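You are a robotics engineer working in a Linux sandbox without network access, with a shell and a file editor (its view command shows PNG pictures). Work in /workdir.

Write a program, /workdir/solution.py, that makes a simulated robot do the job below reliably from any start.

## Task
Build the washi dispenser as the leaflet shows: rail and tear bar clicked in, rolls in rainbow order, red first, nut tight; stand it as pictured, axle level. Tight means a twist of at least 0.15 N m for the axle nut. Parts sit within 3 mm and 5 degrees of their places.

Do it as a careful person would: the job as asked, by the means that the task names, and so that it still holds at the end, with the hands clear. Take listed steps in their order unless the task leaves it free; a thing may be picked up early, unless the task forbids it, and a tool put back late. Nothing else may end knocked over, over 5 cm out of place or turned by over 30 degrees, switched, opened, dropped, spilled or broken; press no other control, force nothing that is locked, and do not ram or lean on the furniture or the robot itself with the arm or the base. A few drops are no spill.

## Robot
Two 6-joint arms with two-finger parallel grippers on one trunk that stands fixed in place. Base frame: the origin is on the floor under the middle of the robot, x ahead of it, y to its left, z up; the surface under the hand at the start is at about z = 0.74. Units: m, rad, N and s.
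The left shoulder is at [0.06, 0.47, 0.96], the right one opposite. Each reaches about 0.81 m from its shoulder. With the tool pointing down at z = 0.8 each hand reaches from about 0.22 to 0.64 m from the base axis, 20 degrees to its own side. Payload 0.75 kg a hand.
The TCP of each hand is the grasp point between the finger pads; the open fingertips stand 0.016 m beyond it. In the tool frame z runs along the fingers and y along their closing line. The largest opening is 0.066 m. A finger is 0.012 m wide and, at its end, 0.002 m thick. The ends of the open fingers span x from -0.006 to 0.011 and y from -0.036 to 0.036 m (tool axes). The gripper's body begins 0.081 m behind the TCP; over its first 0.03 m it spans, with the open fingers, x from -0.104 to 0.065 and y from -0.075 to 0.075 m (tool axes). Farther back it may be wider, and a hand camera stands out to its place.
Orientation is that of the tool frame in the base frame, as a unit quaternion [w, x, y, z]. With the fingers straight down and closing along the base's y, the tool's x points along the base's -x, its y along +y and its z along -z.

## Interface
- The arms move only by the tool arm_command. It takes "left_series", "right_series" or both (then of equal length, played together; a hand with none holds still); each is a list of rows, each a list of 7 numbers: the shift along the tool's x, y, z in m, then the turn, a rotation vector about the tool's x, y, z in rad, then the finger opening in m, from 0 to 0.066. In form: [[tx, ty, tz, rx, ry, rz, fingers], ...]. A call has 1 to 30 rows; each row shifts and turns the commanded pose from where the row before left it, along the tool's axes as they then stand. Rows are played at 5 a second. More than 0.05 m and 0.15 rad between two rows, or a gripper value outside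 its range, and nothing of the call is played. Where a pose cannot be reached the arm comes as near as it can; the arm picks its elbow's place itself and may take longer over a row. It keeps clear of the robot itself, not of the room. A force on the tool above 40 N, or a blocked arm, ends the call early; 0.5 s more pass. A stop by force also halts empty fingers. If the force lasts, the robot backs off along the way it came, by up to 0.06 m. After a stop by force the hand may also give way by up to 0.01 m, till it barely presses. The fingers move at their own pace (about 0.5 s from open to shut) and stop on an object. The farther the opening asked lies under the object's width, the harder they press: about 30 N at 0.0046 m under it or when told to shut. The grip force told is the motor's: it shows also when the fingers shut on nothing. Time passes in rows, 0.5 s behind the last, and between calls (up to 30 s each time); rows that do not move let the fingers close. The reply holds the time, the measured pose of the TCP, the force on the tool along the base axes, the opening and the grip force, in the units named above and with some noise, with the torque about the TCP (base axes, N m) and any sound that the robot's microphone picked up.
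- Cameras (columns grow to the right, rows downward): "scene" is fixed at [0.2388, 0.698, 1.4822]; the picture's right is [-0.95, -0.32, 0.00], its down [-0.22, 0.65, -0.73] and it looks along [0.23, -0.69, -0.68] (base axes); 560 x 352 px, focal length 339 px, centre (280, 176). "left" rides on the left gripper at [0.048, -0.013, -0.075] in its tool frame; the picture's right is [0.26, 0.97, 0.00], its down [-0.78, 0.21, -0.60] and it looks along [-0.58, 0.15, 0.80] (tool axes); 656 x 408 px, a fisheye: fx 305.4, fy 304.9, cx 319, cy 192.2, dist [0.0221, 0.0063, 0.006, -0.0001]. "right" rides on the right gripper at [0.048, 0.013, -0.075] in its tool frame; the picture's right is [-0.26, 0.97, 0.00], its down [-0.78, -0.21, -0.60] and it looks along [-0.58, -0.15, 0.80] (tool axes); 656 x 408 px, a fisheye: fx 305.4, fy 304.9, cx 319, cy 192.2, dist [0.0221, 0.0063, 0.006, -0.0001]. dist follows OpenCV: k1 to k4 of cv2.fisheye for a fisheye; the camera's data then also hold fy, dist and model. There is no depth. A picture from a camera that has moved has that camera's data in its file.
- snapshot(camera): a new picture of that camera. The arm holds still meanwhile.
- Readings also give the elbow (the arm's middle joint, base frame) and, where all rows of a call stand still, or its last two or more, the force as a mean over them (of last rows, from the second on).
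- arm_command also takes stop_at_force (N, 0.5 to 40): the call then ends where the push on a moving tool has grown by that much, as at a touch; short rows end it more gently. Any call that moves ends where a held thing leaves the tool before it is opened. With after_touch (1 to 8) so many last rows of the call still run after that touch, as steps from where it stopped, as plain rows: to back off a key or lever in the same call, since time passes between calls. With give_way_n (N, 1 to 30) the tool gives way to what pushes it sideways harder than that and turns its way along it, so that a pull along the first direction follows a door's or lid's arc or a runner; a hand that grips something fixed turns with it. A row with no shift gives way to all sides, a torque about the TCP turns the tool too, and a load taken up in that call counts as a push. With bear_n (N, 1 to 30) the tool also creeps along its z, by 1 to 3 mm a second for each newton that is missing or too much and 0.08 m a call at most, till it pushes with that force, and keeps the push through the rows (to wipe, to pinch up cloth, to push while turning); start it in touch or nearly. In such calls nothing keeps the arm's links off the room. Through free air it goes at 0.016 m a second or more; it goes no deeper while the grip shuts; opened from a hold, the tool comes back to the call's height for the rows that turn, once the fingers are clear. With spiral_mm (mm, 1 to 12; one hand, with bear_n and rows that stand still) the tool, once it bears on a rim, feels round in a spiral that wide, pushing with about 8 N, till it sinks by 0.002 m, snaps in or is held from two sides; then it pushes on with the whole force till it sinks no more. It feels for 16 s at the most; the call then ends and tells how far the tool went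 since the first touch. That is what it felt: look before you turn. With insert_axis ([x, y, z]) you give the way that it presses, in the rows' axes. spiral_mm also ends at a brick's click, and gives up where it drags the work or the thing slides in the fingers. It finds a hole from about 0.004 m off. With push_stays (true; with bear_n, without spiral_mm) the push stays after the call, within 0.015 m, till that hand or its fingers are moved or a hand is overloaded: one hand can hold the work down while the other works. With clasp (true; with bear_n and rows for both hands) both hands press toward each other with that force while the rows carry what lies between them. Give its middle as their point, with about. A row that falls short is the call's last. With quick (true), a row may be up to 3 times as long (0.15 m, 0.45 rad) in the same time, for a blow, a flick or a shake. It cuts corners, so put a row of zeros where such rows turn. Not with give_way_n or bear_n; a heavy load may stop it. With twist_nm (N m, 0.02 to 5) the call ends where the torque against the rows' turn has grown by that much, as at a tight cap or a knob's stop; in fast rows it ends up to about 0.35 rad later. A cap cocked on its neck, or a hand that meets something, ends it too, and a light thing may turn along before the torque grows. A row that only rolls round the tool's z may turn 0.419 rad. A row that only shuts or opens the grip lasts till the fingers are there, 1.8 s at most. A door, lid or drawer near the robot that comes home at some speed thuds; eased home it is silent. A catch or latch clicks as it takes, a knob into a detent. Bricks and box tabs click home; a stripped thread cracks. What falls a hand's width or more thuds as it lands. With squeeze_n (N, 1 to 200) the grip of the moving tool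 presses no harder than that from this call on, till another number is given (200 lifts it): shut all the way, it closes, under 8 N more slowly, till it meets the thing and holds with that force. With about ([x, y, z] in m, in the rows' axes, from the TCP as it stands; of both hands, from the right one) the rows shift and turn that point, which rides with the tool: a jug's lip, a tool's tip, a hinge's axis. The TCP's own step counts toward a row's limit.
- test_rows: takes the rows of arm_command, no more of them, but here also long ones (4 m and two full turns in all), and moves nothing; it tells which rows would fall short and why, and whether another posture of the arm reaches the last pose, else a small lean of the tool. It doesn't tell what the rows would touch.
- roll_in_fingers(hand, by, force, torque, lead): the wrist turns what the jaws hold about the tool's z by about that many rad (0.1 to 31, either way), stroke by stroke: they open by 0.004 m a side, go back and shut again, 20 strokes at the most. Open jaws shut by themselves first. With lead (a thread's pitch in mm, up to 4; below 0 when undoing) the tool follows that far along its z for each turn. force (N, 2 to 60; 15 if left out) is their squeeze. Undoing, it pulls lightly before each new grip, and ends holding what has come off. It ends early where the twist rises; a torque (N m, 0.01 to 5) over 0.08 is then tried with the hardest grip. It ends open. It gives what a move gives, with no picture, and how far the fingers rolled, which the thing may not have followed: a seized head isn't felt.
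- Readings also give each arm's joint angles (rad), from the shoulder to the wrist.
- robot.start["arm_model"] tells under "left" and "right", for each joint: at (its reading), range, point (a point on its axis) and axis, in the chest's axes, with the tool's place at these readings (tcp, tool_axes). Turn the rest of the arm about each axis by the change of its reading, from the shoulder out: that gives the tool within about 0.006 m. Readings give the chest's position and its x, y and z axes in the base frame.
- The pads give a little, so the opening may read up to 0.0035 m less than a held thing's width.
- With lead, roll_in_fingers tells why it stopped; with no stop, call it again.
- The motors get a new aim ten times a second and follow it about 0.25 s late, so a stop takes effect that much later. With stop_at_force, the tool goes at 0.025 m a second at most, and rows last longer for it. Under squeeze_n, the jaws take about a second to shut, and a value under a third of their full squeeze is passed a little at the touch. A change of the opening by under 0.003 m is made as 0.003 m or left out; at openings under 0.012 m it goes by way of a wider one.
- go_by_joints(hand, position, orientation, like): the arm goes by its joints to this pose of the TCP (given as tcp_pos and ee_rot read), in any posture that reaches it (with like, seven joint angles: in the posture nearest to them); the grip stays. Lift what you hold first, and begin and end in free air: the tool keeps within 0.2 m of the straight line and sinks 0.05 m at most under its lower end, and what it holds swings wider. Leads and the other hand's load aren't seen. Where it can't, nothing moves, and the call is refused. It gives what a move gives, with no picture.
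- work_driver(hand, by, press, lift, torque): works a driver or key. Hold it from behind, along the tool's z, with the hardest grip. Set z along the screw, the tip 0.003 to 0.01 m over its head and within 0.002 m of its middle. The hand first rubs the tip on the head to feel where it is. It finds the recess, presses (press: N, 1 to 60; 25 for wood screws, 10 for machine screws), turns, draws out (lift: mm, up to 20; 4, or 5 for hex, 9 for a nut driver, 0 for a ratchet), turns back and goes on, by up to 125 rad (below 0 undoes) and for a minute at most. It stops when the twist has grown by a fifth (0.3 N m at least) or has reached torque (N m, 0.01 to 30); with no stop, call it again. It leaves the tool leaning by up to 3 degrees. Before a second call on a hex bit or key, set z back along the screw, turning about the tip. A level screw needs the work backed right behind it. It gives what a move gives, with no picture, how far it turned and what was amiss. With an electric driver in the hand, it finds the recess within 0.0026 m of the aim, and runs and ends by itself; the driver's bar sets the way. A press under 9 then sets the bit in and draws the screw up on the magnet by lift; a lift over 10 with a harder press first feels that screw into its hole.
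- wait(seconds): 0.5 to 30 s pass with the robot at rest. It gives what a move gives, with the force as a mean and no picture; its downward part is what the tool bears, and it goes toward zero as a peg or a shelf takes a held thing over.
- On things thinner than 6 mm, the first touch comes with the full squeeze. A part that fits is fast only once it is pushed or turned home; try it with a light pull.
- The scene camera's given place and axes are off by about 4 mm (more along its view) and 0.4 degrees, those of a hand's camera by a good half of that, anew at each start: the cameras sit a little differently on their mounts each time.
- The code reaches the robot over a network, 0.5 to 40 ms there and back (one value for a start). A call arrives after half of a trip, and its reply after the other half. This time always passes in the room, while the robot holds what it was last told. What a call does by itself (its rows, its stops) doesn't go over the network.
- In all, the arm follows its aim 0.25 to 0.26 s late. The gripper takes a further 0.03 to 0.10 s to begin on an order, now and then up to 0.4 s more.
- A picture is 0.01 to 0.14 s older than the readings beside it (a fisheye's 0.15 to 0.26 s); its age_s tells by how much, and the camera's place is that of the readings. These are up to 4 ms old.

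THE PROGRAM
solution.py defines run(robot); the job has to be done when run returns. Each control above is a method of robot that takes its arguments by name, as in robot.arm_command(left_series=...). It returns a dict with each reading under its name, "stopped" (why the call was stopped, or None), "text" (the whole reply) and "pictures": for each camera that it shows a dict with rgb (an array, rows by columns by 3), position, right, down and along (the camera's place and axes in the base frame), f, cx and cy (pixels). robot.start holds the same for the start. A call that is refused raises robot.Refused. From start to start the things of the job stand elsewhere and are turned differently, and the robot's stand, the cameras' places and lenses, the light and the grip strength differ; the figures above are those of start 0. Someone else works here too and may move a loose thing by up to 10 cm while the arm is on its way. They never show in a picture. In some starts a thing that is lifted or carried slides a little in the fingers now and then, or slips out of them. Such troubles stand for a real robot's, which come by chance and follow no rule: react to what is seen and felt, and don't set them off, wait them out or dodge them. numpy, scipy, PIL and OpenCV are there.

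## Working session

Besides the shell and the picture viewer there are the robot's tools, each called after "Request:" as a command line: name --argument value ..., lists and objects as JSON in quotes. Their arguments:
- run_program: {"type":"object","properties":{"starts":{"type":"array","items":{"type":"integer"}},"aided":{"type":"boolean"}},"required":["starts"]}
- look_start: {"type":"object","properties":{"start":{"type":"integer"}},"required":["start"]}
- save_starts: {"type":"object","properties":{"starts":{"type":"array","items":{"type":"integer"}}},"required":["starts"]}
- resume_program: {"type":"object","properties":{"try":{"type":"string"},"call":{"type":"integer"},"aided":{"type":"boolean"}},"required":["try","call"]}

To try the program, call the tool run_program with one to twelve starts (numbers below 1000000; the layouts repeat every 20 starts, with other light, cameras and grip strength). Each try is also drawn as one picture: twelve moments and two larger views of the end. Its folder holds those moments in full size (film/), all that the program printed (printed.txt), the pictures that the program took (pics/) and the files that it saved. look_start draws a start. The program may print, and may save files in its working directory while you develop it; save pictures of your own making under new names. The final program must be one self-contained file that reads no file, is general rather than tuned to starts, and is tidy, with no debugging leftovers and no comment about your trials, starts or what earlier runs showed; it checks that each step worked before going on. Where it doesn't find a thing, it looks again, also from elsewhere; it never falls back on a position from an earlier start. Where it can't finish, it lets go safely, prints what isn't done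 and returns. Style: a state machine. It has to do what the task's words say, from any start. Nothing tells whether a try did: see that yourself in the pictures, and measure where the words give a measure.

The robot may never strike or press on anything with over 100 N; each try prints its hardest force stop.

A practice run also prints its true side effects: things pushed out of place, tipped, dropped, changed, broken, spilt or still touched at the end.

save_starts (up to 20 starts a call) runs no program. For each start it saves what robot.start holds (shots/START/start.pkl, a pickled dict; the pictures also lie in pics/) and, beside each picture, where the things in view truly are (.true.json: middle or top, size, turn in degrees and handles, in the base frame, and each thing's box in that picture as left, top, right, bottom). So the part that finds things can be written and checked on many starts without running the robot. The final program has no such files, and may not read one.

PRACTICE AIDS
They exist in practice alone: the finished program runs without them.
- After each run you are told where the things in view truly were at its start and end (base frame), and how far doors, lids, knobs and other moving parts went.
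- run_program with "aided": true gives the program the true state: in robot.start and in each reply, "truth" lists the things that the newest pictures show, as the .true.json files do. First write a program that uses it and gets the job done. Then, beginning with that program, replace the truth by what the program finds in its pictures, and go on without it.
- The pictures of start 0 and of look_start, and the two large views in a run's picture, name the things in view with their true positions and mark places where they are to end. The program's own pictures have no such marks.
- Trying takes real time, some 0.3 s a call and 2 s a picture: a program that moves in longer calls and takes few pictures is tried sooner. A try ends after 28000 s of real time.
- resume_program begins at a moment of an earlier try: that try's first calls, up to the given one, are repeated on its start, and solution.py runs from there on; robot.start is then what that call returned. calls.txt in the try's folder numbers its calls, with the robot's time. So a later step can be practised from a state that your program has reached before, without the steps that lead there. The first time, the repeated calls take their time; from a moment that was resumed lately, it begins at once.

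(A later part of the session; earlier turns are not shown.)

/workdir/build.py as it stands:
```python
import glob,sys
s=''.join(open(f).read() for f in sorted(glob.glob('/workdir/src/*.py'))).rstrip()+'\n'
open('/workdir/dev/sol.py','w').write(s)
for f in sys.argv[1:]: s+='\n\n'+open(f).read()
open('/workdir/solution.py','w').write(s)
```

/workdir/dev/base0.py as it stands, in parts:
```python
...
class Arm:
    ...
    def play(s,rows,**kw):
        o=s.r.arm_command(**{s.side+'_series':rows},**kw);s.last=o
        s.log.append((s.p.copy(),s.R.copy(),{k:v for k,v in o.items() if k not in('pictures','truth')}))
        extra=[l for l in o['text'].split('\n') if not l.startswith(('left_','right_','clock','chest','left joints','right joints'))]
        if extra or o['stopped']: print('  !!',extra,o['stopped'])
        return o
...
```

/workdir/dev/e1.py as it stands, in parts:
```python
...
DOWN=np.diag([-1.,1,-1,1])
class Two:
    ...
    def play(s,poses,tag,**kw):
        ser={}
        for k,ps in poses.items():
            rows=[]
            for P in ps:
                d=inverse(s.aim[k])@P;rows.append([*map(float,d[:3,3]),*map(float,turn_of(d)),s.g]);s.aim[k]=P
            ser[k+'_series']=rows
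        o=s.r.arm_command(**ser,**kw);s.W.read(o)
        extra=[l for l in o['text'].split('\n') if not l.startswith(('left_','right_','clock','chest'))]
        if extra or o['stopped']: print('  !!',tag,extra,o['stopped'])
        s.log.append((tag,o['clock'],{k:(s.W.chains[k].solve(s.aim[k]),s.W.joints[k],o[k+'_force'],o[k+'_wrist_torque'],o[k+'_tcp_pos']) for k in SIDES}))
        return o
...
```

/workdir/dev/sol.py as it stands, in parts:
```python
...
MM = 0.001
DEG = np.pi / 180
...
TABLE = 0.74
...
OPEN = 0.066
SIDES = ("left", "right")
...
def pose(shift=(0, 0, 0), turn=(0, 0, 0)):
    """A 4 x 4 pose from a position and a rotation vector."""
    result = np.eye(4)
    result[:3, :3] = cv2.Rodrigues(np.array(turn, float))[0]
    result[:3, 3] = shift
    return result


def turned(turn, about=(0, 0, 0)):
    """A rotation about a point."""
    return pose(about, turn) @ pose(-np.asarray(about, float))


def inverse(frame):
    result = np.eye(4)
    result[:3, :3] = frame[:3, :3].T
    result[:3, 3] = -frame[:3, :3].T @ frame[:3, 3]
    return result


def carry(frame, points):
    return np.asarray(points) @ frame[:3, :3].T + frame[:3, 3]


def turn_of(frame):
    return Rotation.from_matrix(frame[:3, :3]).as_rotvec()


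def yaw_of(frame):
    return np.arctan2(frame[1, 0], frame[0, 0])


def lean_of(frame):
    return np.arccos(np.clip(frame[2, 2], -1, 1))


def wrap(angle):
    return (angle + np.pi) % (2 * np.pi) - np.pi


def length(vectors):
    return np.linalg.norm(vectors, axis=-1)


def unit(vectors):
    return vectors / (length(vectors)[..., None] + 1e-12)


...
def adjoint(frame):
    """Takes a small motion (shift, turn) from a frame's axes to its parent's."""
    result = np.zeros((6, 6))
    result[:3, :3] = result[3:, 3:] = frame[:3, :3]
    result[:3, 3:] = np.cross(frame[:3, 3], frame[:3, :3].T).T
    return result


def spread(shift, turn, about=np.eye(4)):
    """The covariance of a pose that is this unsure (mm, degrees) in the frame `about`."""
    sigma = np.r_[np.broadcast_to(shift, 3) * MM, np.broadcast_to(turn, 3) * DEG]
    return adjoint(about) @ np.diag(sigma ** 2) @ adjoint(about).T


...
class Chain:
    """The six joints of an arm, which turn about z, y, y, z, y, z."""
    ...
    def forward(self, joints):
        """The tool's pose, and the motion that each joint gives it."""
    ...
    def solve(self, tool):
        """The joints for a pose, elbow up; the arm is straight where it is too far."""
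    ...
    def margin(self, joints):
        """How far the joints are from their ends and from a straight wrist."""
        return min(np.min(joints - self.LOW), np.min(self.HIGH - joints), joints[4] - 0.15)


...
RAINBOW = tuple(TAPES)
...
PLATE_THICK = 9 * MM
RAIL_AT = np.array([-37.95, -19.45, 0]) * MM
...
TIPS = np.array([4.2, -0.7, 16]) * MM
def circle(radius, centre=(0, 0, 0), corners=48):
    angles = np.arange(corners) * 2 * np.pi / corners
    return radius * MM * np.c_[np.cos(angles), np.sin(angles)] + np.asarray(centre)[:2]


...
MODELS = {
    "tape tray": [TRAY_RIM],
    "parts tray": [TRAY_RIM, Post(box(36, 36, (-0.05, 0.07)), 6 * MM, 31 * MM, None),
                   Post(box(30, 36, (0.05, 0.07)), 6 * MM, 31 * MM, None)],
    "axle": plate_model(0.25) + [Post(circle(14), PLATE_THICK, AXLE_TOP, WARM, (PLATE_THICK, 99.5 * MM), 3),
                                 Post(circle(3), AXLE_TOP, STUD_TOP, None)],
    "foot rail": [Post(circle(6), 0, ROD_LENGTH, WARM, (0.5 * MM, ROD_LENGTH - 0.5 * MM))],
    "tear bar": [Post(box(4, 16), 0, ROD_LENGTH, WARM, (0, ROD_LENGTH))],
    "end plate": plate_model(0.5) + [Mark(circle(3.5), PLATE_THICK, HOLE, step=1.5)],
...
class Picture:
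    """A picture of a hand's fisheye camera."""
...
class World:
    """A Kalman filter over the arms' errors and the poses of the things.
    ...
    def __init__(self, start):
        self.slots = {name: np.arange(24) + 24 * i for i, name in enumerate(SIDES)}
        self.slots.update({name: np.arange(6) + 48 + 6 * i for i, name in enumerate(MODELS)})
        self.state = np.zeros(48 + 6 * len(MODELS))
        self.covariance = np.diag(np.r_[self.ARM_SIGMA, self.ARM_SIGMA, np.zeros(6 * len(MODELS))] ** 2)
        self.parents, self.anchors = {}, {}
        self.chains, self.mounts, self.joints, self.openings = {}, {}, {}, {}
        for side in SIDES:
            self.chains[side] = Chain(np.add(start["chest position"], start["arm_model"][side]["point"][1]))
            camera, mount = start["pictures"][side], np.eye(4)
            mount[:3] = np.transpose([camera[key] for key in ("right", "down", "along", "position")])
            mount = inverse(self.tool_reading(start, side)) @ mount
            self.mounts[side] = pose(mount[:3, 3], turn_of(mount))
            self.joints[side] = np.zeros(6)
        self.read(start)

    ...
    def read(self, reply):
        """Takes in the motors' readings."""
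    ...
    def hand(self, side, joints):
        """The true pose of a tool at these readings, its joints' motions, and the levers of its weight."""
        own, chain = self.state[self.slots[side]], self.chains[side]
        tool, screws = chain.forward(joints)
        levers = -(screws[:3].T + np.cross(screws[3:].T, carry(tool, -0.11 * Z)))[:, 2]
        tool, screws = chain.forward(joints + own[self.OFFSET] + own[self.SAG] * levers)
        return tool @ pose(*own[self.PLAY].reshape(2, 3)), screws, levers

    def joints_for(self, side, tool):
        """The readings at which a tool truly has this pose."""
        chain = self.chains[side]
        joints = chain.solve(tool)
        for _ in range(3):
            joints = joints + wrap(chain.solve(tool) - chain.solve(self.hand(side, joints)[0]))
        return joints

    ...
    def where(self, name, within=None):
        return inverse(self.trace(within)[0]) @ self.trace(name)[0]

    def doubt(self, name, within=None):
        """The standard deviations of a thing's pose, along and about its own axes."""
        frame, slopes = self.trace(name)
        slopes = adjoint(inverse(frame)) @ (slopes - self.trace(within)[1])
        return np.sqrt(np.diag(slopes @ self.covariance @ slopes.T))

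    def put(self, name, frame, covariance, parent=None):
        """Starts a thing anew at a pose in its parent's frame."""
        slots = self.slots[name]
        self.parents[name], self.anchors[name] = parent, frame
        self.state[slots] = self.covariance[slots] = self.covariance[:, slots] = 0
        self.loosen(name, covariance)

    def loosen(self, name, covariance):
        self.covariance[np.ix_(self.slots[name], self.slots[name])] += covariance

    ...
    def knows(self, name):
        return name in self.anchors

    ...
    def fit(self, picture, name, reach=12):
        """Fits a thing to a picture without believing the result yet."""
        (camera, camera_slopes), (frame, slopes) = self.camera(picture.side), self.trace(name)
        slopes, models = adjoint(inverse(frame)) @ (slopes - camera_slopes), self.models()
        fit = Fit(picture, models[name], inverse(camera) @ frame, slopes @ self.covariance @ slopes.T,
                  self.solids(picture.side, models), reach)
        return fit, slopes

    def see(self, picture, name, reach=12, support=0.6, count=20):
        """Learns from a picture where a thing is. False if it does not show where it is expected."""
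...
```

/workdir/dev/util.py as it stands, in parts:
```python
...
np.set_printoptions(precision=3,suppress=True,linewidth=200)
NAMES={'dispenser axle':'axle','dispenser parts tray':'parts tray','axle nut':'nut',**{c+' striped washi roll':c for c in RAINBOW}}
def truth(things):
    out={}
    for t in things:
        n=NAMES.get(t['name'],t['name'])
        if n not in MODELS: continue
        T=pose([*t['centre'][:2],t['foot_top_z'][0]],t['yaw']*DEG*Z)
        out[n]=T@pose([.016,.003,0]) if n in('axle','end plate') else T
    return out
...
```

```bash
cd /workdir && cat > src/30_arm.py <<'E'
# -------------------------------------------------------------------- motion

class Setback(Exception):
    """A step did not go as planned."""


def grip_pose(tips, yaw, tilt=0.0):
    """The tool with its finger tips at a point; they point down, and by `tilt` toward `yaw`."""
    return pose(tips, yaw * Z) @ pose(turn=(np.pi - tilt) * Y) @ pose(-TIPS)


class Arm:
    """Moves one hand to true poses. Its joints stick, so each aim leads the way by a learnt angle."""

    LEAD = np.array([[-4, -13, -7, -2, -2, -7], [4, 6, 8, 2, 2, 5]]) * 1e-3
    STIFFNESS = np.array([43, 265, 227, 10, 37, 10])

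    def __init__(self, robot, world, side):
        self.robot, self.world, self.side, self.chain = robot, world, side, world.chains[side]
        self.aim, self.lead, self.grip, self.reply = self.joints, self.LEAD.copy(), OPEN, robot.start

    @property
    def joints(self):
        return self.world.joints[self.side]

    @property
    def tool(self):
        return self.world.where(self.side)

    @property
    def opening(self):
        return self.world.openings[self.side]

    def bearing(self, point):
        return np.arctan2(*(point - self.chain.shoulder)[1::-1])

    def reaches(self, tool, margin=0.0):
        return self.chain.margin(self.world.joints_for(self.side, tool)) > margin

    def picture(self):
        return Picture(self.side, self.robot.snapshot(camera=self.side)["pictures"][self.side])

    def send(self, aims, **options):
        """Plays joint aims. False where the robot ended the call early."""
        rows = []
        for aim in aims:
            step = inverse(self.chain.forward(self.aim)[0]) @ self.chain.forward(aim)[0]
            count = int(max(length(step[:3, 3]) / 0.045, length(turn_of(step)) / 0.14)) + 1
            frames = [self.chain.forward(joints)[0] for joints in np.linspace(self.aim, aim, count + 1)]
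            for before, after in zip(frames, frames[1:]):
                step = inverse(before) @ after
                rows.append([*map(float, step[:3, 3]), *map(float, turn_of(step)), float(self.grip)])
            self.aim = aim
        for first in range(0, len(rows), 30):
            self.take(self.robot.arm_command(**{self.side + "_series": rows[first:first + 30]}, **options))
            if self.reply["stopped"] or "out of reach" in self.reply["text"]:
                self.aim = self.joints
                return False
        return True

    def take(self, reply):
        self.reply = reply
        self.world.read(reply)

    def follow(self, path, learn=True, **options):
        """Brings the joints through a list of readings."""
        aims, aim, place, way = [], self.aim, self.joints, np.zeros(6)
        for joints in path:
            moves = np.abs(joints - place) > 5e-4
            way = np.where(moves, np.sign(joints - place), way)
            aim = np.where(moves, joints + np.where(way > 0, self.lead[1], self.lead[0]), aim)
            place = np.where(moves, joints, place)
            aims.append(aim)
        if not self.send(aims + aims[-1:], **options):
            raise Setback(f"the {self.side} hand was stopped: {self.reply['stopped'] or 'out of reach'}")
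        if learn:
            for lead, sign in zip(self.lead, (-1, 1)):
                lead += np.where(way == sign, 0.7 * np.clip(self.aim - self.joints - lead, -0.015, 0.015), 0)

    def line(self, start, goal, step):
        """The readings along a straight line between two poses."""
        turn, shift = turn_of(goal @ inverse(start)), goal[:3, 3] - start[:3, 3]
        count = int(max(length(shift), 0.3 * length(turn)) / step) + 1
        return [self.world.joints_for(self.side, pose(share * shift) @ turned(share * turn, start[:3, 3]) @ start)
                for share in np.arange(1, count + 1) / count]

    def move(self, *goals, step=0.03, **options):
        path = []
        for start, goal in zip((self.tool, *goals), goals):
            path += self.line(start, goal, step)
        self.follow(path, **options)

    def swing(self, goal):
        """Goes to a pose by the joints' shortest way, through free air."""
        joints = self.world.joints_for(self.side, goal)
        count = int(np.max(np.abs(joints - self.joints) * [14, 10, 10, 8, 8, 8])) + 1
        self.follow(np.linspace(self.joints, joints, count + 1)[1:])

    def nudge(self, goal, point=TIPS, **options):
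        """One small step that brings a point of the tool to its goal; the wrist moves only where it must."""
        joints = self.world.joints_for(self.side, goal)
        stays = (np.abs(joints - self.joints) < 0.012) & (np.arange(6) > 2)
        joints[stays] = self.joints[stays]
        tool, screws, _ = self.world.hand(self.side, joints)
        slopes = (adjoint(pose(-carry(tool, point))) @ screws)[:3, :3]
        joints[:3] += np.linalg.solve(slopes, carry(goal, point) - carry(tool, point))
        self.follow([joints], **options)

    def settle(self, goal, point=TIPS, within=(0.7, 1.0), tries=8):
        """Nudges until a point of the tool is within so many mm of its goal, sideways and in height."""
        for _ in range(tries):
            miss = (carry(goal, point) - carry(self.tool, point)) / MM
            if (length(miss[:2]) < within[0] and abs(miss[2]) < within[1]
                    and length(turn_of(goal @ inverse(self.tool))) < 1.2 * DEG):
                return True
            self.nudge(goal, point)
        return False

    def fingers(self, opening, squeeze=None):
        self.grip = opening
        self.send([self.aim] * 4, **({"squeeze_n": squeeze} if squeeze else {}))


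E
cat > dev/harness.py <<'E'
import pickle,time,traceback
np.set_printoptions(precision=1,suppress=True,linewidth=200)
NAMES={'dispenser axle':'axle','dispenser parts tray':'parts tray','axle nut':'nut',**{c+' striped washi roll':c for c in RAINBOW}}
LOG=open('log.txt','w')
def log(*a): print(*a,file=LOG,flush=True)
def truth(things):
    out={}
    for t in things:
        n=NAMES.get(t['name'],t['name'])
        if n not in MODELS: continue
        T=pose([*t['centre'][:2],t['foot_top_z'][0]],t['yaw']*DEG*Z)
        out[n]=T@pose([.016,.003,0]) if n in('axle','end plate') else T
    return out
class Spy:
    def __init__(s,r,n=0):
        s.r=r;s.start=r.start;s.Refused=r.Refused;s.n=n;s.T={};s.raw={};s.note(r.start)
    def note(s,o):
        s.T.update(truth(o.get('truth',[])));s.raw.update({NAMES.get(t['name'],t['name']):t for t in o.get('truth',[])})
    def tell(s,n):
        t=s.raw.get(n);return t and '%s %s yaw %s tilt %s z %s'%(n,t['centre'][:2],t['yaw'],t['tilt'],t['foot_top_z'])
    def __getattr__(s,name):
        f=getattr(s.r,name)
        def g(**kw):
            s.n+=1;o=f(**kw);s.note(o)
            extra=[l for l in o['text'].split('\n') if not l.startswith(('left_','right_','clock','chest','left joints','right joints'))]
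            if name!='snapshot' and (extra or o['stopped']): log('   #%d'%s.n,name,extra,o['stopped'])
            return o
        return g
def overlay(pic,fits,s=2):
    im=cv2.resize(np.clip(pic.image,0,255).astype(np.uint8),None,fx=s,fy=s,interpolation=cv2.INTER_CUBIC)
    for f in fits:
        ok=getattr(f,'found',None)
        for i,u in enumerate(f.pixels):
            c=(0,255,0) if ok is not None and len(ok)==len(f.pixels) and ok[i] else (255,0,255)
            cv2.circle(im,(int((u[0]+.5)*s),int((u[1]+.5)*s)),1,c,-1)
    return im
class Lab:
    def __init__(s,robot,ck=None):
        s.r=Spy(robot)
        if ck:
            d=pickle.load(open('/workdir/runs/'+ck,'rb'));s.W=World.__new__(World);s.W.__dict__.update(d['W']);s.r.n=d['n'];s.r.T=d['T']
            s.W.chains={k:Chain(v) for k,v in d['sh'].items()}
        else: s.W=World(robot.start)
        s.L,s.R=[Arm(s.r,s.W,k) for k in SIDES]
        if ck:
            for a in(s.L,s.R): a.aim,a.lead,a.grip=d[a.side]
    def save(s,tag):
        pickle.dump(dict(W={k:v for k,v in s.W.__dict__.items() if k!='chains'},sh={k:c.shoulder for k,c in s.W.chains.items()},n=s.r.n,T=s.r.T,**{a.side:(a.aim,a.lead,a.grip) for a in(s.L,s.R)}),open(tag+'.pkl','wb'));log('CHECKPOINT',tag,s.r.n)
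    def look(s,a,names,tag='',reach=12,**kw):
        p=a.picture();fits=[];out=[]
        for n in names:
            rc=40 if 'tray' in n else reach
            f,_=s.W.fit(p,n,rc);ok=s.W.see(p,n,rc,**kw);fits.append(f);out.append('%s%s %d/%.2f/%.1f'%('' if ok else '!',n,f.count,f.support,f.surprise))
        cv2.imwrite('v%03d_%s.jpg'%(s.r.n,tag),overlay(p,fits)[...,::-1]);log('  look',s.r.n,a.side,tag,*out)
        return p
    def err(s,a,goal,point=TIPS): return (carry(a.tool,point)-carry(goal,point))/MM
    def settle(s,a,goal,point=TIPS,**kw):
        n=s.r.n;e=s.err(a,goal,point);ok=a.settle(goal,point,**kw);log('  settle',e,'->',s.err(a,goal,point),s.r.n-n,ok);return ok
    def view(s,a,target,dist,yaw,tilt=0,up=0.1):
        T=grip_pose(target,yaw,tilt);cam=T@s.W.mounts[a.side]
        return pose(target-carry(cam,dist*unit(np.array([0,-up,1.]))))@T
    def park(s,a):
        sg=1 if a.side=='left' else -1
        a.swing(grip_pose([.36,.30*sg,.95],-.5*sg))
    def calibrate(s):
        W=s.W
        for k in SIDES: W.see(Picture(k,s.r.start['pictures'][k]),k,30)
        for n,T in s.r.T.items(): W.put(n,T,spread([3,3,.2],[.05,.05,2]) if n not in('foot rail','tear bar') else spread([2,2,.2],2))
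        s.park(s.R)
        for a,names in((s.L,['tape tray',*RAINBOW,'axle']),(s.R,['parts tray','end plate','axle','nut','foot rail','tear bar'])):
            c=W.where(names[0])[:3,3];b=a.bearing(c)
            for dy,tilt,dist in((0,0,.34),(1.1,0,.34),(-1.1,0,.34),(0,-.4,.28),(0,.25,.42)):
                g=s.view(a,c,dist,b+dy,tilt,0);g[2,3]=max(g[2,3],.91)
                if a.reaches(g): a.swing(g);s.look(a,[n for n in names if W.knows(n)],'cal')
            s.park(a);x=W.state[W.slots[a.side]];log(a.side,x[:6]/DEG,x[6:12]*100,x[12:15]*1000,x[15:18]/DEG)
def run(robot):
    try: main(robot)
    except Exception: log(traceback.format_exc());print('EXC')
E
cat > dev/e2.py <<'E'
def main(robot):
    S=Lab(robot);W,L,R=S.W,S.L,S.R
    S.calibrate();S.save('cal')
    A=W.where('axle');site=pose([.35,-.02,TABLE],80*DEG*Z)
    turn=wrap(yaw_of(site)-yaw_of(A));yaw=R.bearing(A[:3,3])-turn/2
    g=grip_pose(carry(A,.085*Z),yaw)
    R.swing(pose(.06*Z)@g);S.look(R,['axle'],'axle');log(S.r.tell('axle'),W.where('axle')[:3,3]/MM)
    A=W.where('axle');g=grip_pose(carry(A,.085*Z),yaw)
    R.move(g);S.settle(R,g);S.look(R,['axle'],'axle')
    A=W.where('axle');g=grip_pose(carry(A,.085*Z),yaw);S.settle(R,g)
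    R.fingers(0);log('width',R.opening,R.reply['right_grip_force'])
    W.put('axle',W.where('axle','right'),spread(1.5,2,pose(.09*Z)),'right')
    R.move(pose(.025*Z)@R.tool);S.look(R,['axle'],'held');log(S.r.tell('axle'),lean_of(W.where('axle'))/DEG)
    g=site@inverse(W.where('axle','right'))
    R.swing(pose(.025*Z)@g);R.move(pose(.003*Z)@g,step=.01);S.settle(R,pose(.003*Z)@g)
    R.move(pose(-.002*Z)@g,step=.003,learn=False);log('down',S.err(R,g))
    R.fingers(.05);T=W.where('axle');W.put('axle',pose([*T[:2,3],TABLE],yaw_of(T)*Z),spread([2,2,.1],[.05,.05,2]))
    R.move(pose(.06*Z)@R.tool);S.look(R,['axle'],'placed');log(S.r.tell('axle'),W.where('axle')[:3,3]/MM,yaw_of(W.where('axle'))/DEG)
    S.save('base')
    n='foot rail';yaw=yaw_of(W.where('parts tray'))+np.pi/2
    g=grip_pose(carry(W.where(n),.088*Z),yaw);R.grip=.03
    R.swing(pose(.05*Z)@g);S.look(R,['parts tray',n,'tear bar'],'rail')
    for i in range(2):
        g=grip_pose(carry(W.where(n),.088*Z),yaw)
        if i==0: R.move(g)
        S.settle(R,g);S.look(R,[n],'rail',support=.4)
    R.fingers(0);log('width',R.opening,R.reply['right_grip_force'])
    W.put(n,W.where(n,'right'),spread(1.5,2,pose(.09*Z)),'right');log('inhand',W.where(n,'right')[:3,3]/MM)
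    R.move(pose(.045*Z)@R.tool,step=.005);S.look(R,[n],'held');log(S.r.tell(n),'inhand',W.where(n,'right')[:3,3]/MM,W.doubt(n,'right')/MM)
    A=W.where('axle');hole=carry(A,RAIL_AT+PLATE_THICK*Z)
    g=grip_pose(hole+.088*Z,yaw_of(A)-np.pi/2)
    R.move(pose(.04*Z)@g,pose(.015*Z)@g);S.look(R,['axle',n],'over');log(S.r.tell(n),'inhand',W.where(n,'right')[:3,3]/MM,W.doubt(n,'right')/MM)
    S.save('rail')
E
python3 build.py dev/harness.py dev/e2.py
```

```text
(no output)
```

Request:
run_program --starts '[13]' --aided true

```text
start 13: the program ran to its end; ended at 92 s after 66 calls; force stops 0; side effects: wd rail is still touched; wd rail does not stay where it was left; picture: runs/009_start13/film.png
truly, at the start (base frame, m): dispenser axle middle [0.342, -0.051, 0.8], turned -35.0 degrees; red striped washi roll middle [0.529, 0.199, 0.753], turned -175.0 degrees; orange striped washi roll middle [0.315, 0.161, 0.753], turned 168.0 degrees; yellow striped washi roll middle [0.531, 0.119, 0.753], turned -53.0 degrees; green striped washi roll middle [0.34, 0.265, 0.753], turned 59.0 degrees; blue striped washi roll middle [0.434, 0.316, 0.753], turned -22.0 degrees; purple striped washi roll middle [0.394, 0.152, 0.753], turned 155.0 degrees; end plate middle [0.389, -0.232, 0.762], turned -91.0 degrees; tear bar middle [0.507, -0.32, 0.8], turned -91.0 degrees; foot rail middle [0.51, -0.221, 0.8], turned -91.0 degrees; axle nut middle [0.498, -0.283, 0.751], turned -132.0 degrees; tape tray middle [0.433, 0.223, 0.745], turned -96.0 degrees; dispenser parts tray middle [0.438, -0.269, 0.755], turned -91.0 degrees
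truly, at the end (base frame, m): dispenser axle middle [0.346, -0.039, 0.8], turned 79.0 degrees; red striped washi roll middle [0.529, 0.199, 0.753], turned -175.0 degrees; orange striped washi roll middle [0.315, 0.161, 0.753], turned 168.0 degrees; yellow striped washi roll middle [0.531, 0.119, 0.753], turned -53.0 degrees; green striped washi roll middle [0.34, 0.265, 0.753], turned 59.0 degrees; blue striped washi roll middle [0.434, 0.316, 0.753], turned -22.0 degrees; purple striped washi roll middle [0.394, 0.152, 0.753], turned 155.0 degrees; end plate middle [0.389, -0.232, 0.762], turned -91.0 degrees; tear bar middle [0.507, -0.32, 0.8], turned -91.0 degrees; foot rail middle [0.364, -0.065, 0.82], turned -101.0 degrees; axle nut middle [0.498, -0.283, 0.751], turned -132.0 degrees; tape tray middle [0.433, 0.223, 0.745], turned -96.0 degrees; dispenser parts tray middle [0.438, -0.269, 0.755], turned -91.0 degrees; dispenser leaflet middle [0.729, -0.081, 0.873], turned -89.0 degrees
```

```bash
cd /workdir && cut -c1-220 runs/009_start13/log.txt; wc -l runs/009_start13/calls.txt; cat > dev/mj.py <<'E'
import sys,glob,cv2,numpy as np
# usage: mj.py dir cols scale x0,y0,x1,y1(in 1x px or -) patterns...
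d,cols,sc,box=sys.argv[1],int(sys.argv[2]),float(sys.argv[3]),sys.argv[4]
ims=[]
for pat in sys.argv[5:]:
    for f in sorted(glob.glob(f'/workdir/runs/{d}*/{pat}*')):
        im=cv2.imread(f)
        if im is None: continue
        k=2 if f.endswith('jpg') else 1
        if box!='-':
            b=[int(v)*k for v in box.split(',')];im=im[b[1]:b[3],b[0]:b[2]]
        im=cv2.resize(im,None,fx=sc/k,fy=sc/k,interpolation=cv2.INTER_AREA if sc<k else cv2.INTER_CUBIC)
        if ims: im=cv2.resize(im,ims[0].shape[1::-1])
        cv2.putText(im,f.split('_start')[1][:-4],(3,12),0,.42,(0,255,255),1);ims.append(im)
while len(ims)%cols: ims.append(ims[0]*0)
cv2.imwrite('/workdir/view/a.png',np.vstack([np.hstack(ims[i:i+cols]) for i in range(0,len(ims),cols)]))
E
python3 dev/mj.py 009 3 1.2 150,20,490,290 'v*held' 'v*rail' 'v*over'
```

```text
  look 3 left cal tape tray 101/0.94/2.1 red 67/1.00/0.8 !orange 5/0.00/0.4 yellow 67/1.00/0.7 green 69/1.00/0.5 blue 37/1.00/0.6 purple 68/1.00/0.5 !axle 0/0.00/0.0
  look 5 left cal tape tray 91/0.98/2.6 red 67/1.00/1.9 orange 70/1.00/0.5 yellow 31/1.00/1.3 green 20/1.00/0.4 blue 67/1.00/1.4 purple 69/1.00/0.8 !axle 0/0.00/0.0
  look 7 left cal tape tray 102/0.96/3.6 red 37/1.00/1.5 orange 67/1.00/2.3 yellow 67/1.00/1.3 green 62/1.00/0.8 blue 69/1.00/0.5 purple 67/1.00/0.6 axle 201/0.92/0.8
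  look 9 left cal tape tray 102/1.00/1.4 red 68/1.00/0.7 orange 51/1.00/0.4 yellow 67/1.00/0.6 green 76/1.00/1.1 blue 42/1.00/0.7 purple 62/1.00/0.4 !axle 0/0.00/0.0
  look 11 left cal tape tray 91/0.96/1.6 red 66/0.83/0.2 orange 62/1.00/0.6 yellow 66/0.82/0.3 green 67/1.00/0.2 blue 43/1.00/0.3 purple 66/1.00/0.2 !axle 0/0.00/0.0
left [ 0.6  0.3 -0.8 -0.3  2.8 -2. ] [0.  0.2 0.2 0.5 1.  0. ] [ 1.3 -2.9 -0.2] [-0.   0.   0.1]
  look 14 right cal parts tray 98/0.99/1.9 end plate 144/1.00/0.9 !axle 0/0.00/0.0 nut 58/0.97/0.7 foot rail 68/0.88/0.2 tear bar 66/0.96/1.0
  look 16 right cal parts tray 108/1.00/3.0 end plate 144/1.00/2.0 axle 202/0.84/2.5 nut 50/0.96/0.7 foot rail 67/0.72/1.7 tear bar 29/1.00/2.1
  look 18 right cal parts tray 88/1.00/3.7 end plate 144/0.80/0.6 axle 35/1.00/0.5 nut 58/0.97/0.3 foot rail 67/0.73/2.2 tear bar 66/0.98/1.1
  look 20 right cal parts tray 96/1.00/2.0 end plate 119/1.00/1.7 !axle 0/0.00/0.0 nut 58/0.95/0.5 foot rail 66/0.82/0.6 tear bar 60/0.98/1.9
  look 22 right cal parts tray 123/1.00/1.8 end plate 144/1.00/1.4 !axle 0/0.00/0.0 nut 58/0.98/0.3 foot rail 67/0.82/0.4 tear bar 66/1.00/0.4
right [-0.3 -0.8  0.5  2.7 -2.6 -0.6] [0.  1.5 0.5 0.3 2.6 0. ] [ 2.3 -0.2  1.6] [-0.2  0.1  0.1]
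CHECKPOINT cal 23
  look 25 right axle axle 142/0.98/3.5
axle [0.342, -0.051] yaw -35.0 tilt 0 z [0.74, 0.861] [358.3 -54.6 740.1]
  settle [1.3 2.5 3.7] -> [-0.1  0.4 -0.4] 3 True
  look 30 right axle axle 133/0.97/1.7
  settle [ 0.4  0.1 -0.6] -> [ 0.4  0.1 -0.6] 0 True
width 0.0274 26.2
  look 33 right held axle 118/0.93/0.3
axle [0.341, -0.054] yaw -35.0 tilt 1 z [0.751, 0.874] 1.5234055910348419
  settle [ 0.8 -0.3  0. ] -> [-0.3  0.1  0.3] 7 True
down [ 0.2 -0.5  0.6]
  look 46 right placed axle 134/0.99/1.6
axle [0.346, -0.039] yaw 79.0 tilt 0 z [0.74, 0.861] [350.2 -20.4 740. ] 79.6375726100112
CHECKPOINT base 46
  look 48 right rail parts tray 44/1.00/1.5 !foot rail 67/0.50/1.0 tear bar 66/1.00/0.7
  settle [0.4 0.9 2.1] -> [ 0.  -0.7 -1. ] 2 True
  look 52 right rail foot rail 67/0.56/1.2
  settle [ 0.1 -0.8 -0.6] -> [-2.7 -0.1 -0.5] 8 False
  look 61 right rail foot rail 67/0.63/2.3
width 0.0106 25.6
inhand [  1.4   0.  102.9]
  look 64 right held !foot rail 65/0.58/0.7
foot rail [0.51, -0.222] yaw -92.0 tilt 1 z [0.789, 0.897] inhand [  1.4   0.  102.9] [ 3.5  3.5  1.5 34.9 34.9 34.9]
  look 66 right over axle 114/0.96/5.1 foot rail 67/0.72/0.7
foot rail [0.364, -0.065] yaw -101.0 tilt 1 z [0.766, 0.874] inhand [  0.6  -0.6 102.5] [ 0.2  0.3  1.   4.9  3.1 34.8]
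CHECKPOINT rail 66
66 runs/009_start13/calls.txt
```

View /workdir/view/a.png

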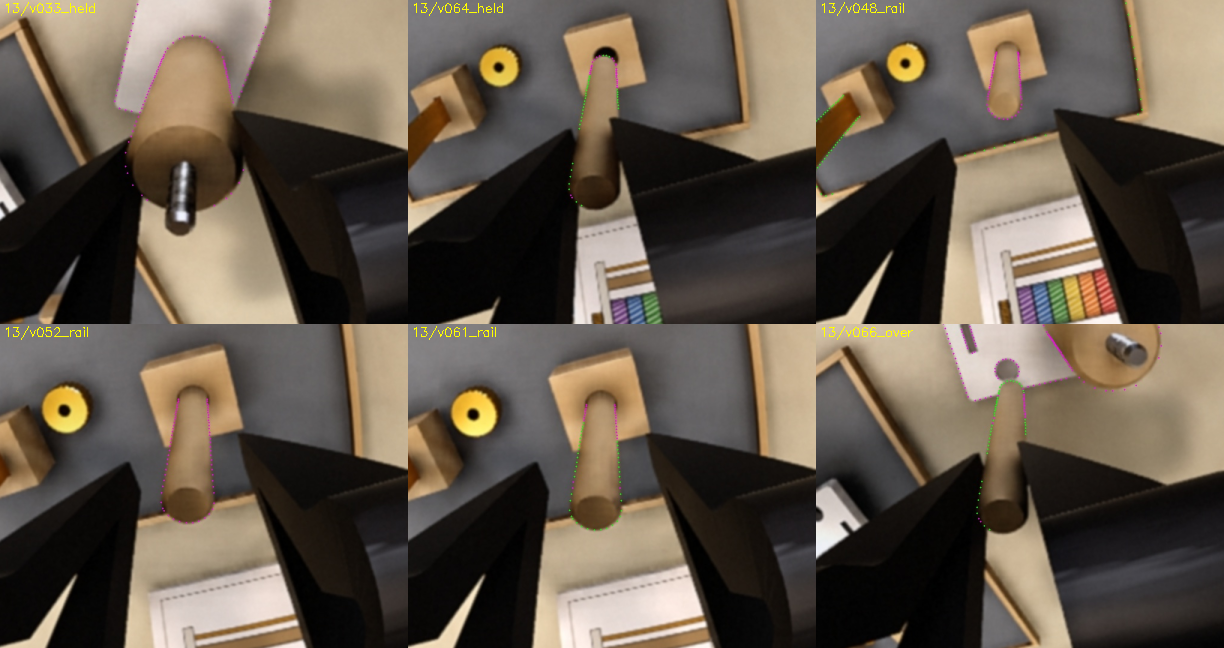

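```bash
cd /workdir && sed -i "s/'clock','chest'))\]/'clock','chest','left joints','right joints'))]/" dev/e1.py && sed '/^def run/,$d' dev/e1.py > dev/e3.py && cat >> dev/e3.py <<'E'
def run(robot):
    A=Two(robot);W=A.W;rng=np.random.default_rng(0)
    q={'left':W.chains['left'].solve(pose([.40,.25,.85],-.5*Z)@DOWN),'right':W.chains['right'].solve(pose([.36,-.05,.91],.8*Z)@DOWN)}
    A.joints(q,12,'arrive')
    band=np.array([9,24,18,5,5,12])*1e-3;sg=np.array([1,1,-1,1,1,1])
    for amp,shape in((6,(1,1,0,0)),(15,(1,1,0,0)),(15,(1,1,.66,.33,0,0)),(6,(1,0,0))):
        for i in range(16):
            d=rng.uniform(-.003,.003,6)
            A.play({k:[W.chains[k].forward(q[k]+d-sg*(band+amp*1e-3)*f)[0] for f in shape] for k in SIDES},(amp,shape))
    pickle.dump(A.log,open('log.pkl','wb'))
E
python3 build.py dev/e3.py
```

```text
(no output)
```

Request:
run_program --starts '[13]' --aided true

```text
start 13: the program ran to its end; ended at 92 s after 65 calls; force stops 0; side effects: none; picture: runs/010_start13/film.png
truly, at the start (base frame, m): dispenser axle middle [0.342, -0.051, 0.8], turned -35.0 degrees; red striped washi roll middle [0.529, 0.199, 0.753], turned -175.0 degrees; orange striped washi roll middle [0.315, 0.161, 0.753], turned 168.0 degrees; yellow striped washi roll middle [0.531, 0.119, 0.753], turned -53.0 degrees; green striped washi roll middle [0.34, 0.265, 0.753], turned 59.0 degrees; blue striped washi roll middle [0.434, 0.316, 0.753], turned -22.0 degrees; purple striped washi roll middle [0.394, 0.152, 0.753], turned 155.0 degrees; end plate middle [0.389, -0.232, 0.762], turned -91.0 degrees; tear bar middle [0.507, -0.32, 0.8], turned -91.0 degrees; foot rail middle [0.51, -0.221, 0.8], turned -91.0 degrees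; axle nut middle [0.498, -0.283, 0.751], turned -132.0 degrees; tape tray middle [0.433, 0.223, 0.745], turned -96.0 degrees; dispenser parts tray middle [0.438, -0.269, 0.755], turned -91.0 degrees
truly, at the end (base frame, m): dispenser axle middle [0.342, -0.051, 0.8], turned -35.0 degrees; red striped washi roll middle [0.529, 0.199, 0.753], turned -175.0 degrees; orange striped washi roll middle [0.315, 0.161, 0.753], turned 168.0 degrees; yellow striped washi roll middle [0.531, 0.119, 0.753], turned -53.0 degrees; green striped washi roll middle [0.34, 0.265, 0.753], turned 59.0 degrees; blue striped washi roll middle [0.434, 0.316, 0.753], turned -22.0 degrees; purple striped washi roll middle [0.394, 0.152, 0.753], turned 155.0 degrees; end plate middle [0.389, -0.232, 0.762], turned -91.0 degrees; tear bar middle [0.507, -0.32, 0.8], turned -91.0 degrees; foot rail middle [0.51, -0.221, 0.8], turned -91.0 degrees; axle nut middle [0.498, -0.283, 0.751], turned -132.0 degrees; tape tray middle [0.433, 0.223, 0.745], turned -96.0 degrees; dispenser parts tray middle [0.438, -0.269, 0.755], turned -91.0 degrees; dispenser leaflet middle [0.729, -0.081, 0.873], turned -89.0 degrees
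```

```bash
cd /workdir && cat > dev/a.py <<'E'
from util import *
np.set_printoptions(precision=2)
log=pickle.load(open(f'runs/010_start13/log.pkl','rb'))
for tag in dict.fromkeys(l[0] for l in log[1:]):
  for k in SIDES:
    ch=Chain([.06,.47 if k=='left' else -.47,.96])
    L=[l[2][k] for l in log if l[0]==tag][1:]
    e=np.array([wrap(l[1]-l[0]) for l in L])*1e3;p=np.array([l[4]-ch.forward(l[0])[0][:3,3] for l in L])*1e3
    print(tag,k,'mean',e.mean(0).round(1),'sd',e.std(0),'tcp sd',p.std(0))
E
python3 dev/a.py
```

```text
(6, (1, 1, 0, 0)) left mean [ -2.3  -8.5   9.4 -12.2  -5.    5.1] sd [2.02 1.76 2.9  3.77 3.91 4.1 ] tcp sd [0.42 0.46 0.58]
(6, (1, 1, 0, 0)) right mean [-5.7  1.  -1.1 -3.9  5.4 -4.3] sd [1.7  2.18 4.51 2.16 4.06 3.02] tcp sd [0.63 0.56 0.59]
(15, (1, 1, 0, 0)) left mean [ -4.  -10.8  11.6  -9.9  -4.9  -0.8] sd [1.93 1.52 2.07 2.72 2.66 4.11] tcp sd [0.54 0.66 0.48]
(15, (1, 1, 0, 0)) right mean [-3.8 -0.8  1.  -5.7  5.3 -4.3] sd [1.81 2.28 3.9  2.56 3.61 3.86] tcp sd [0.69 0.6  0.66]
(15, (1, 1, 0.66, 0.33, 0, 0)) left mean [ -3.5 -10.   10.9 -11.3  -5.8   0.8] sd [1.49 1.91 2.78 2.5  3.08 3.92] tcp sd [0.43 0.4  0.4 ]
(15, (1, 1, 0.66, 0.33, 0, 0)) right mean [-2.5 -4.8  5.3 -5.5  3.1 -5.6] sd [1.15 2.73 4.24 1.31 2.91 2.48] tcp sd [0.51 0.51 0.4 ]
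(6, (1, 0, 0)) left mean [ -2.7  -9.    9.3 -12.8  -4.1   1.1] sd [1.69 1.26 1.97 2.95 2.52 2.83] tcp sd [0.61 0.53 0.68]
(6, (1, 0, 0)) right mean [-1.5 -0.3  2.6 -5.5  3.  -3.5] sd [1.62 2.97 3.94 1.89 3.31 2.1 ] tcp sd [0.57 0.59 1.03]
```

```bash
cd /workdir && cat > dev/e4.py <<'E'
def main(robot):
    S=Lab(robot,'009_start13/rail.pkl');W,L,R=S.W,S.L,S.R;n='foot rail'
    def rel(): T=W.where(n,'axle');return np.round((T[:3,3]-RAIL_AT-PLATE_THICK*Z)/MM,2).tolist(),np.round(T[:2,2]/DEG,1).tolist(),R.reply['right_force']
    def goal(h):
        H=W.where(n,'right');return W.where('axle')@pose(RAIL_AT+(PLATE_THICK+h*MM)*Z,yaw_of(W.where(n,'axle'))*Z)@inverse(H),H[:3,3]
    W.loosen('axle',spread([1,1,.1],[.01,.01,.5]))
    R.move(goal(6)[0]);S.look(R,['axle',n],'over');log(rel())
    sg=np.array([1,1,1,1,-1,1]);band=np.array([9,24,18,0,5,0])*1e-3;amp=np.array([4,9,6,0,12,0])*1e-3
    off=np.where(sg>0,R.lead[1],R.lead[0])
    def hop(h,gain):
        nonlocal off
        g,p=goal(h);q=W.joints_for('right',g)
        R.send([q+off-sg*(band+amp)*f for f in(1,1,.6,.3,0,0)])
        e=q-R.joints
        off=off+gain*e
    for i in range(4): hop(2,.6 if i else 1);log('air',rel())
    S.look(R,['axle',n],'near');log(rel())
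    for i in range(6):
        hop(-3,0);log('hop',rel());S.look(R,['axle',n],'hop');log(rel(),S.r.tell(n),S.r.tell('axle'))
        if rel()[0][2]<-1.7: break
    S.save('in')
    J=(adjoint(pose(-W.where(n)[:3,3]))@R.chain.forward(R.joints)[1])[:3]
    a0=R.aim
    for F in(4,8,12,16,20,25,30):
        R.send([a0+J.T@(-F*Z)/R.STIFFNESS]*3);log('press',F,rel())
    S.look(R,['axle',n],'pressed');log(rel(),S.r.tell(n),S.r.tell('axle'))
E
python3 build.py dev/harness.py dev/e4.py
```

```text
(no output)
```

Request:
resume_program --try "009_start13" --call 66 --aided true

```text
start 13: the program ran to its end; ended at 110 s after 17 calls; force stops 0; side effects: wd rail is still touched; picture: runs/011_start13/film.png
truly, at the start (base frame, m): dispenser axle middle [0.342, -0.051, 0.8], turned -35.0 degrees; red striped washi roll middle [0.529, 0.199, 0.753], turned -175.0 degrees; orange striped washi roll middle [0.315, 0.161, 0.753], turned 168.0 degrees; yellow striped washi roll middle [0.531, 0.119, 0.753], turned -53.0 degrees; green striped washi roll middle [0.34, 0.265, 0.753], turned 59.0 degrees; blue striped washi roll middle [0.434, 0.316, 0.753], turned -22.0 degrees; purple striped washi roll middle [0.394, 0.152, 0.753], turned 155.0 degrees; end plate middle [0.389, -0.232, 0.762], turned -91.0 degrees; tear bar middle [0.507, -0.32, 0.8], turned -91.0 degrees; foot rail middle [0.51, -0.221, 0.8], turned -91.0 degrees; axle nut middle [0.498, -0.283, 0.751], turned -132.0 degrees; tape tray middle [0.433, 0.223, 0.745], turned -96.0 degrees; dispenser parts tray middle [0.438, -0.269, 0.755], turned -91.0 degrees
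truly, at the end (base frame, m): dispenser axle middle [0.345, -0.04, 0.8], turned 78.0 degrees; red striped washi roll middle [0.529, 0.199, 0.753], turned -175.0 degrees; orange striped washi roll middle [0.315, 0.161, 0.753], turned 168.0 degrees; yellow striped washi roll middle [0.531, 0.119, 0.753], turned -53.0 degrees; green striped washi roll middle [0.34, 0.265, 0.753], turned 59.0 degrees; blue striped washi roll middle [0.434, 0.316, 0.753], turned -22.0 degrees; purple striped washi roll middle [0.394, 0.152, 0.753], turned 155.0 degrees; end plate middle [0.389, -0.232, 0.762], turned -91.0 degrees; tear bar middle [0.507, -0.32, 0.8], turned -91.0 degrees; foot rail middle [0.35, -0.065, 0.796], turned -100.0 degrees; axle nut middle [0.498, -0.283, 0.751], turned -132.0 degrees; dispenser parts tray middle [0.438, -0.269, 0.755], turned -91.0 degrees; tape tray middle [0.433, 0.223, 0.745], turned -96.0 degrees; dispenser leaflet middle [0.729, -0.081, 0.873], turned -89.0 degrees
```

```bash
cd /workdir && cut -c1-240 runs/011*/log.txt
```

```text
  look 68 right over axle 113/1.00/1.4 foot rail 67/0.78/0.7
([-2.11, -4.17, 5.52], [0.4, 0.2], [1.0, 1.3, 2.2])
air ([1.15, 0.91, 1.74], [-0.1, -0.1], [0.5, 0.9, 2.1])
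air ([-0.56, -0.03, 1.45], [0.1, 0.1], [-0.9, -1.9, 0.7])
air ([-0.39, -0.59, 3.27], [-0.2, 0.2], [1.0, 0.1, 1.8])
air ([0.24, -0.9, 1.84], [-0.0, -0.0], [1.7, 1.6, 0.9])
  look 73 right near axle 118/0.99/1.6 foot rail 67/0.80/0.4
([-0.02, -1.12, 1.7], [-0.0, -0.1], [1.7, 1.6, 0.9])
hop ([-0.22, 0.1, -3.23], [0.2, -0.2], [1.2, 1.3, 2.7])
  look 75 right hop axle 129/1.00/2.3 foot rail 53/0.75/0.8
([-0.1, -0.2, -3.48], [0.2, -0.3], [1.2, 1.3, 2.7]) foot rail [0.358, -0.064] yaw -103.0 tilt 1 z [0.745, 0.854] axle [0.346, -0.039] yaw 79.0 tilt 0 z [0.74, 0.861]
CHECKPOINT in 75
press 4 ([-1.39, 0.71, -5.79], [0.4, -0.3], [0.2, -1.4, 6.7])
press 8 ([-1.74, 0.58, -5.93], [0.5, -0.0], [-0.5, -1.2, 9.6])
press 12 ([-1.66, 0.75, -6.03], [0.5, -0.0], [0.3, 1.4, 13.4])
press 16 ([-1.8, 1.05, -9.21], [0.5, -0.1], [2.2, 2.8, 15.2])
press 20 ([-4.48, 7.71, -16.57], [1.4, -0.8], [-0.5, 0.2, 11.9])
press 25 ([-5.06, 9.86, -19.67], [1.7, -0.9], [1.6, 5.5, 13.7])
press 30 ([-6.17, 12.61, -24.15], [2.0, -1.3], [2.4, 5.7, 15.8])
  look 83 right pressed axle 144/0.97/3.8 !foot rail 40/0.00/0.0
([-5.27, 11.88, -24.27], [2.1, -1.2], [2.4, 5.7, 15.8]) foot rail [0.35, -0.065] yaw -100.0 tilt 8 z [0.742, 0.851] axle [0.345, -0.04] yaw 78.0 tilt 0 z [0.74, 0.861]
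```

```bash
cd /workdir && python3 dev/mj.py 011 3 1.8 220,10,460,270 'v*near' 'v*hop' 'v*pressed'; ls runs/011*/ runs/011*/film; cat runs/011*/printed.txt | head
```

```text
runs/011_start13/:
calls.txt
film
film.png
in.pkl
log.txt
pics
printed.txt
solution.py
v068_over.jpg
v073_near.jpg
v075_hop.jpg
v083_pressed.jpg

runs/011_start13/film:
00_0s.png
01_14s.png
02_21s.png
03_34s.png
04_47s.png
05_52s.png
06_63s.png
07_74s.png
08_85s.png
09_98s.png
10_104s.png
11_110s.png
```

View /workdir/view/a.png

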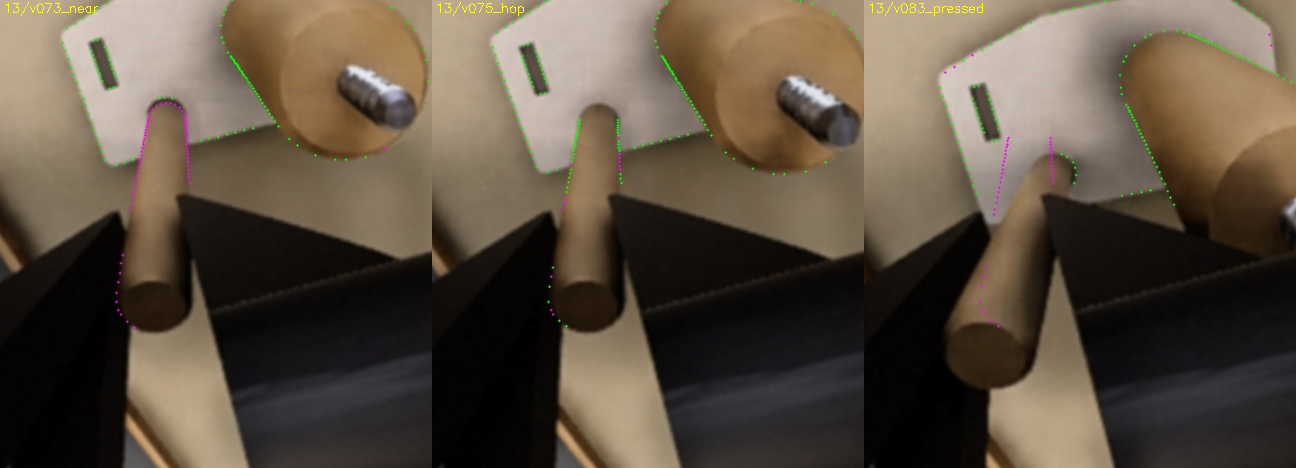

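```bash
cd /workdir && sed -i "s/if not l.startswith(('left_','right_','clock','chest','left joints','right joints'))\]/if not l.replace('left','right').startswith(('right_tcp','right_ee','right_force','right_mean','right_wrist','right_grip','right_joint','right_elbow','clock','chest','right joints'))]/" dev/harness.py && cat > dev/e4.py <<'E'
def main(robot):
    S=Lab(robot,'011_start13/in.pkl');W,L,R=S.W,S.L,S.R;n='foot rail'
    def rel(): T=W.where(n,'axle');return np.round((T[:3,3]-RAIL_AT-PLATE_THICK*Z)/MM,2).tolist(),np.round(T[:2,2]/DEG,1).tolist(),R.reply['right_force']
    for F in(3,6,9):
        R.send([R.aim]*8,bear_n=F);log('bear',F,rel())
    R.send([R.aim]*3);log('after',rel())
    R.fingers(.03);log('open',rel())
    W.put(n,pose(RAIL_AT+3*MM*Z),spread([.2,.2,1],2),'axle')
    S.look(R,['axle',n],'open');log(rel(),S.r.tell(n),S.r.tell('axle'))
    R.aim=R.joints
    yaw=yaw_of(W.where('axle'))-np.pi/2
    g=grip_pose(carry(W.where(n),.114*Z),yaw);R.move(g);R.fingers(0.003);S.look(R,['axle',n],'top');log(rel(),R.opening)
    g=grip_pose(carry(W.where(n),.111*Z),yaw);S.settle(R,g,within=(1,1.5))
    def tip(): return (carry(W.where('right','axle'),TIPS)-RAIL_AT)/MM,R.reply['right_force']
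    for F in(3,8,12,16,20,25,30):
        R.send([R.aim]*8,bear_n=F);log('bear',F,*tip())
        if F in(12,20,30): S.look(R,['axle',n],'push');log(rel(),S.r.tell(n),S.r.tell('axle'))
    log(R.reply['text'])
    R.aim=R.joints;R.move(pose(.03*Z)@g);W.loosen(n,spread([.2,.2,1],2));S.look(R,['axle',n],'end');log(rel(),S.r.tell(n),S.r.tell('axle'))
    S.save('railin')
E
python3 build.py dev/harness.py dev/e4.py
```

```text
(no output)
```

Request:
resume_program --try "011_start13" --call 75 --aided true

```text
start 13: the program ran to its end; ended at 136 s after 27 calls; force stops 0; side effects: wd rail is still touched; picture: runs/012_start13/film.png
truly, at the start (base frame, m): dispenser axle middle [0.342, -0.051, 0.8], turned -35.0 degrees; red striped washi roll middle [0.529, 0.199, 0.753], turned -175.0 degrees; orange striped washi roll middle [0.315, 0.161, 0.753], turned 168.0 degrees; yellow striped washi roll middle [0.531, 0.119, 0.753], turned -53.0 degrees; green striped washi roll middle [0.34, 0.265, 0.753], turned 59.0 degrees; blue striped washi roll middle [0.434, 0.316, 0.753], turned -22.0 degrees; purple striped washi roll middle [0.394, 0.152, 0.753], turned 155.0 degrees; end plate middle [0.389, -0.232, 0.762], turned -91.0 degrees; tear bar middle [0.507, -0.32, 0.8], turned -91.0 degrees; foot rail middle [0.51, -0.221, 0.8], turned -91.0 degrees; axle nut middle [0.498, -0.283, 0.751], turned -132.0 degrees; tape tray middle [0.433, 0.223, 0.745], turned -96.0 degrees; dispenser parts tray middle [0.438, -0.269, 0.755], turned -91.0 degrees
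truly, at the end (base frame, m): dispenser axle middle [0.345, -0.04, 0.8], turned 79.0 degrees; red striped washi roll middle [0.529, 0.199, 0.753], turned -175.0 degrees; orange striped washi roll middle [0.315, 0.161, 0.753], turned 168.0 degrees; yellow striped washi roll middle [0.531, 0.119, 0.753], turned -53.0 degrees; green striped washi roll middle [0.34, 0.265, 0.753], turned 59.0 degrees; blue striped washi roll middle [0.434, 0.316, 0.753], turned -22.0 degrees; purple striped washi roll middle [0.394, 0.152, 0.753], turned 155.0 degrees; end plate middle [0.389, -0.232, 0.762], turned -91.0 degrees; tear bar middle [0.507, -0.32, 0.8], turned -91.0 degrees; foot rail middle [0.353, -0.072, 0.797], turned -98.0 degrees; axle nut middle [0.498, -0.283, 0.751], turned -132.0 degrees; tape tray middle [0.433, 0.223, 0.745], turned -96.0 degrees; dispenser parts tray middle [0.438, -0.269, 0.755], turned -91.0 degrees; dispenser leaflet middle [0.729, -0.081, 0.873], turned -89.0 degrees
```

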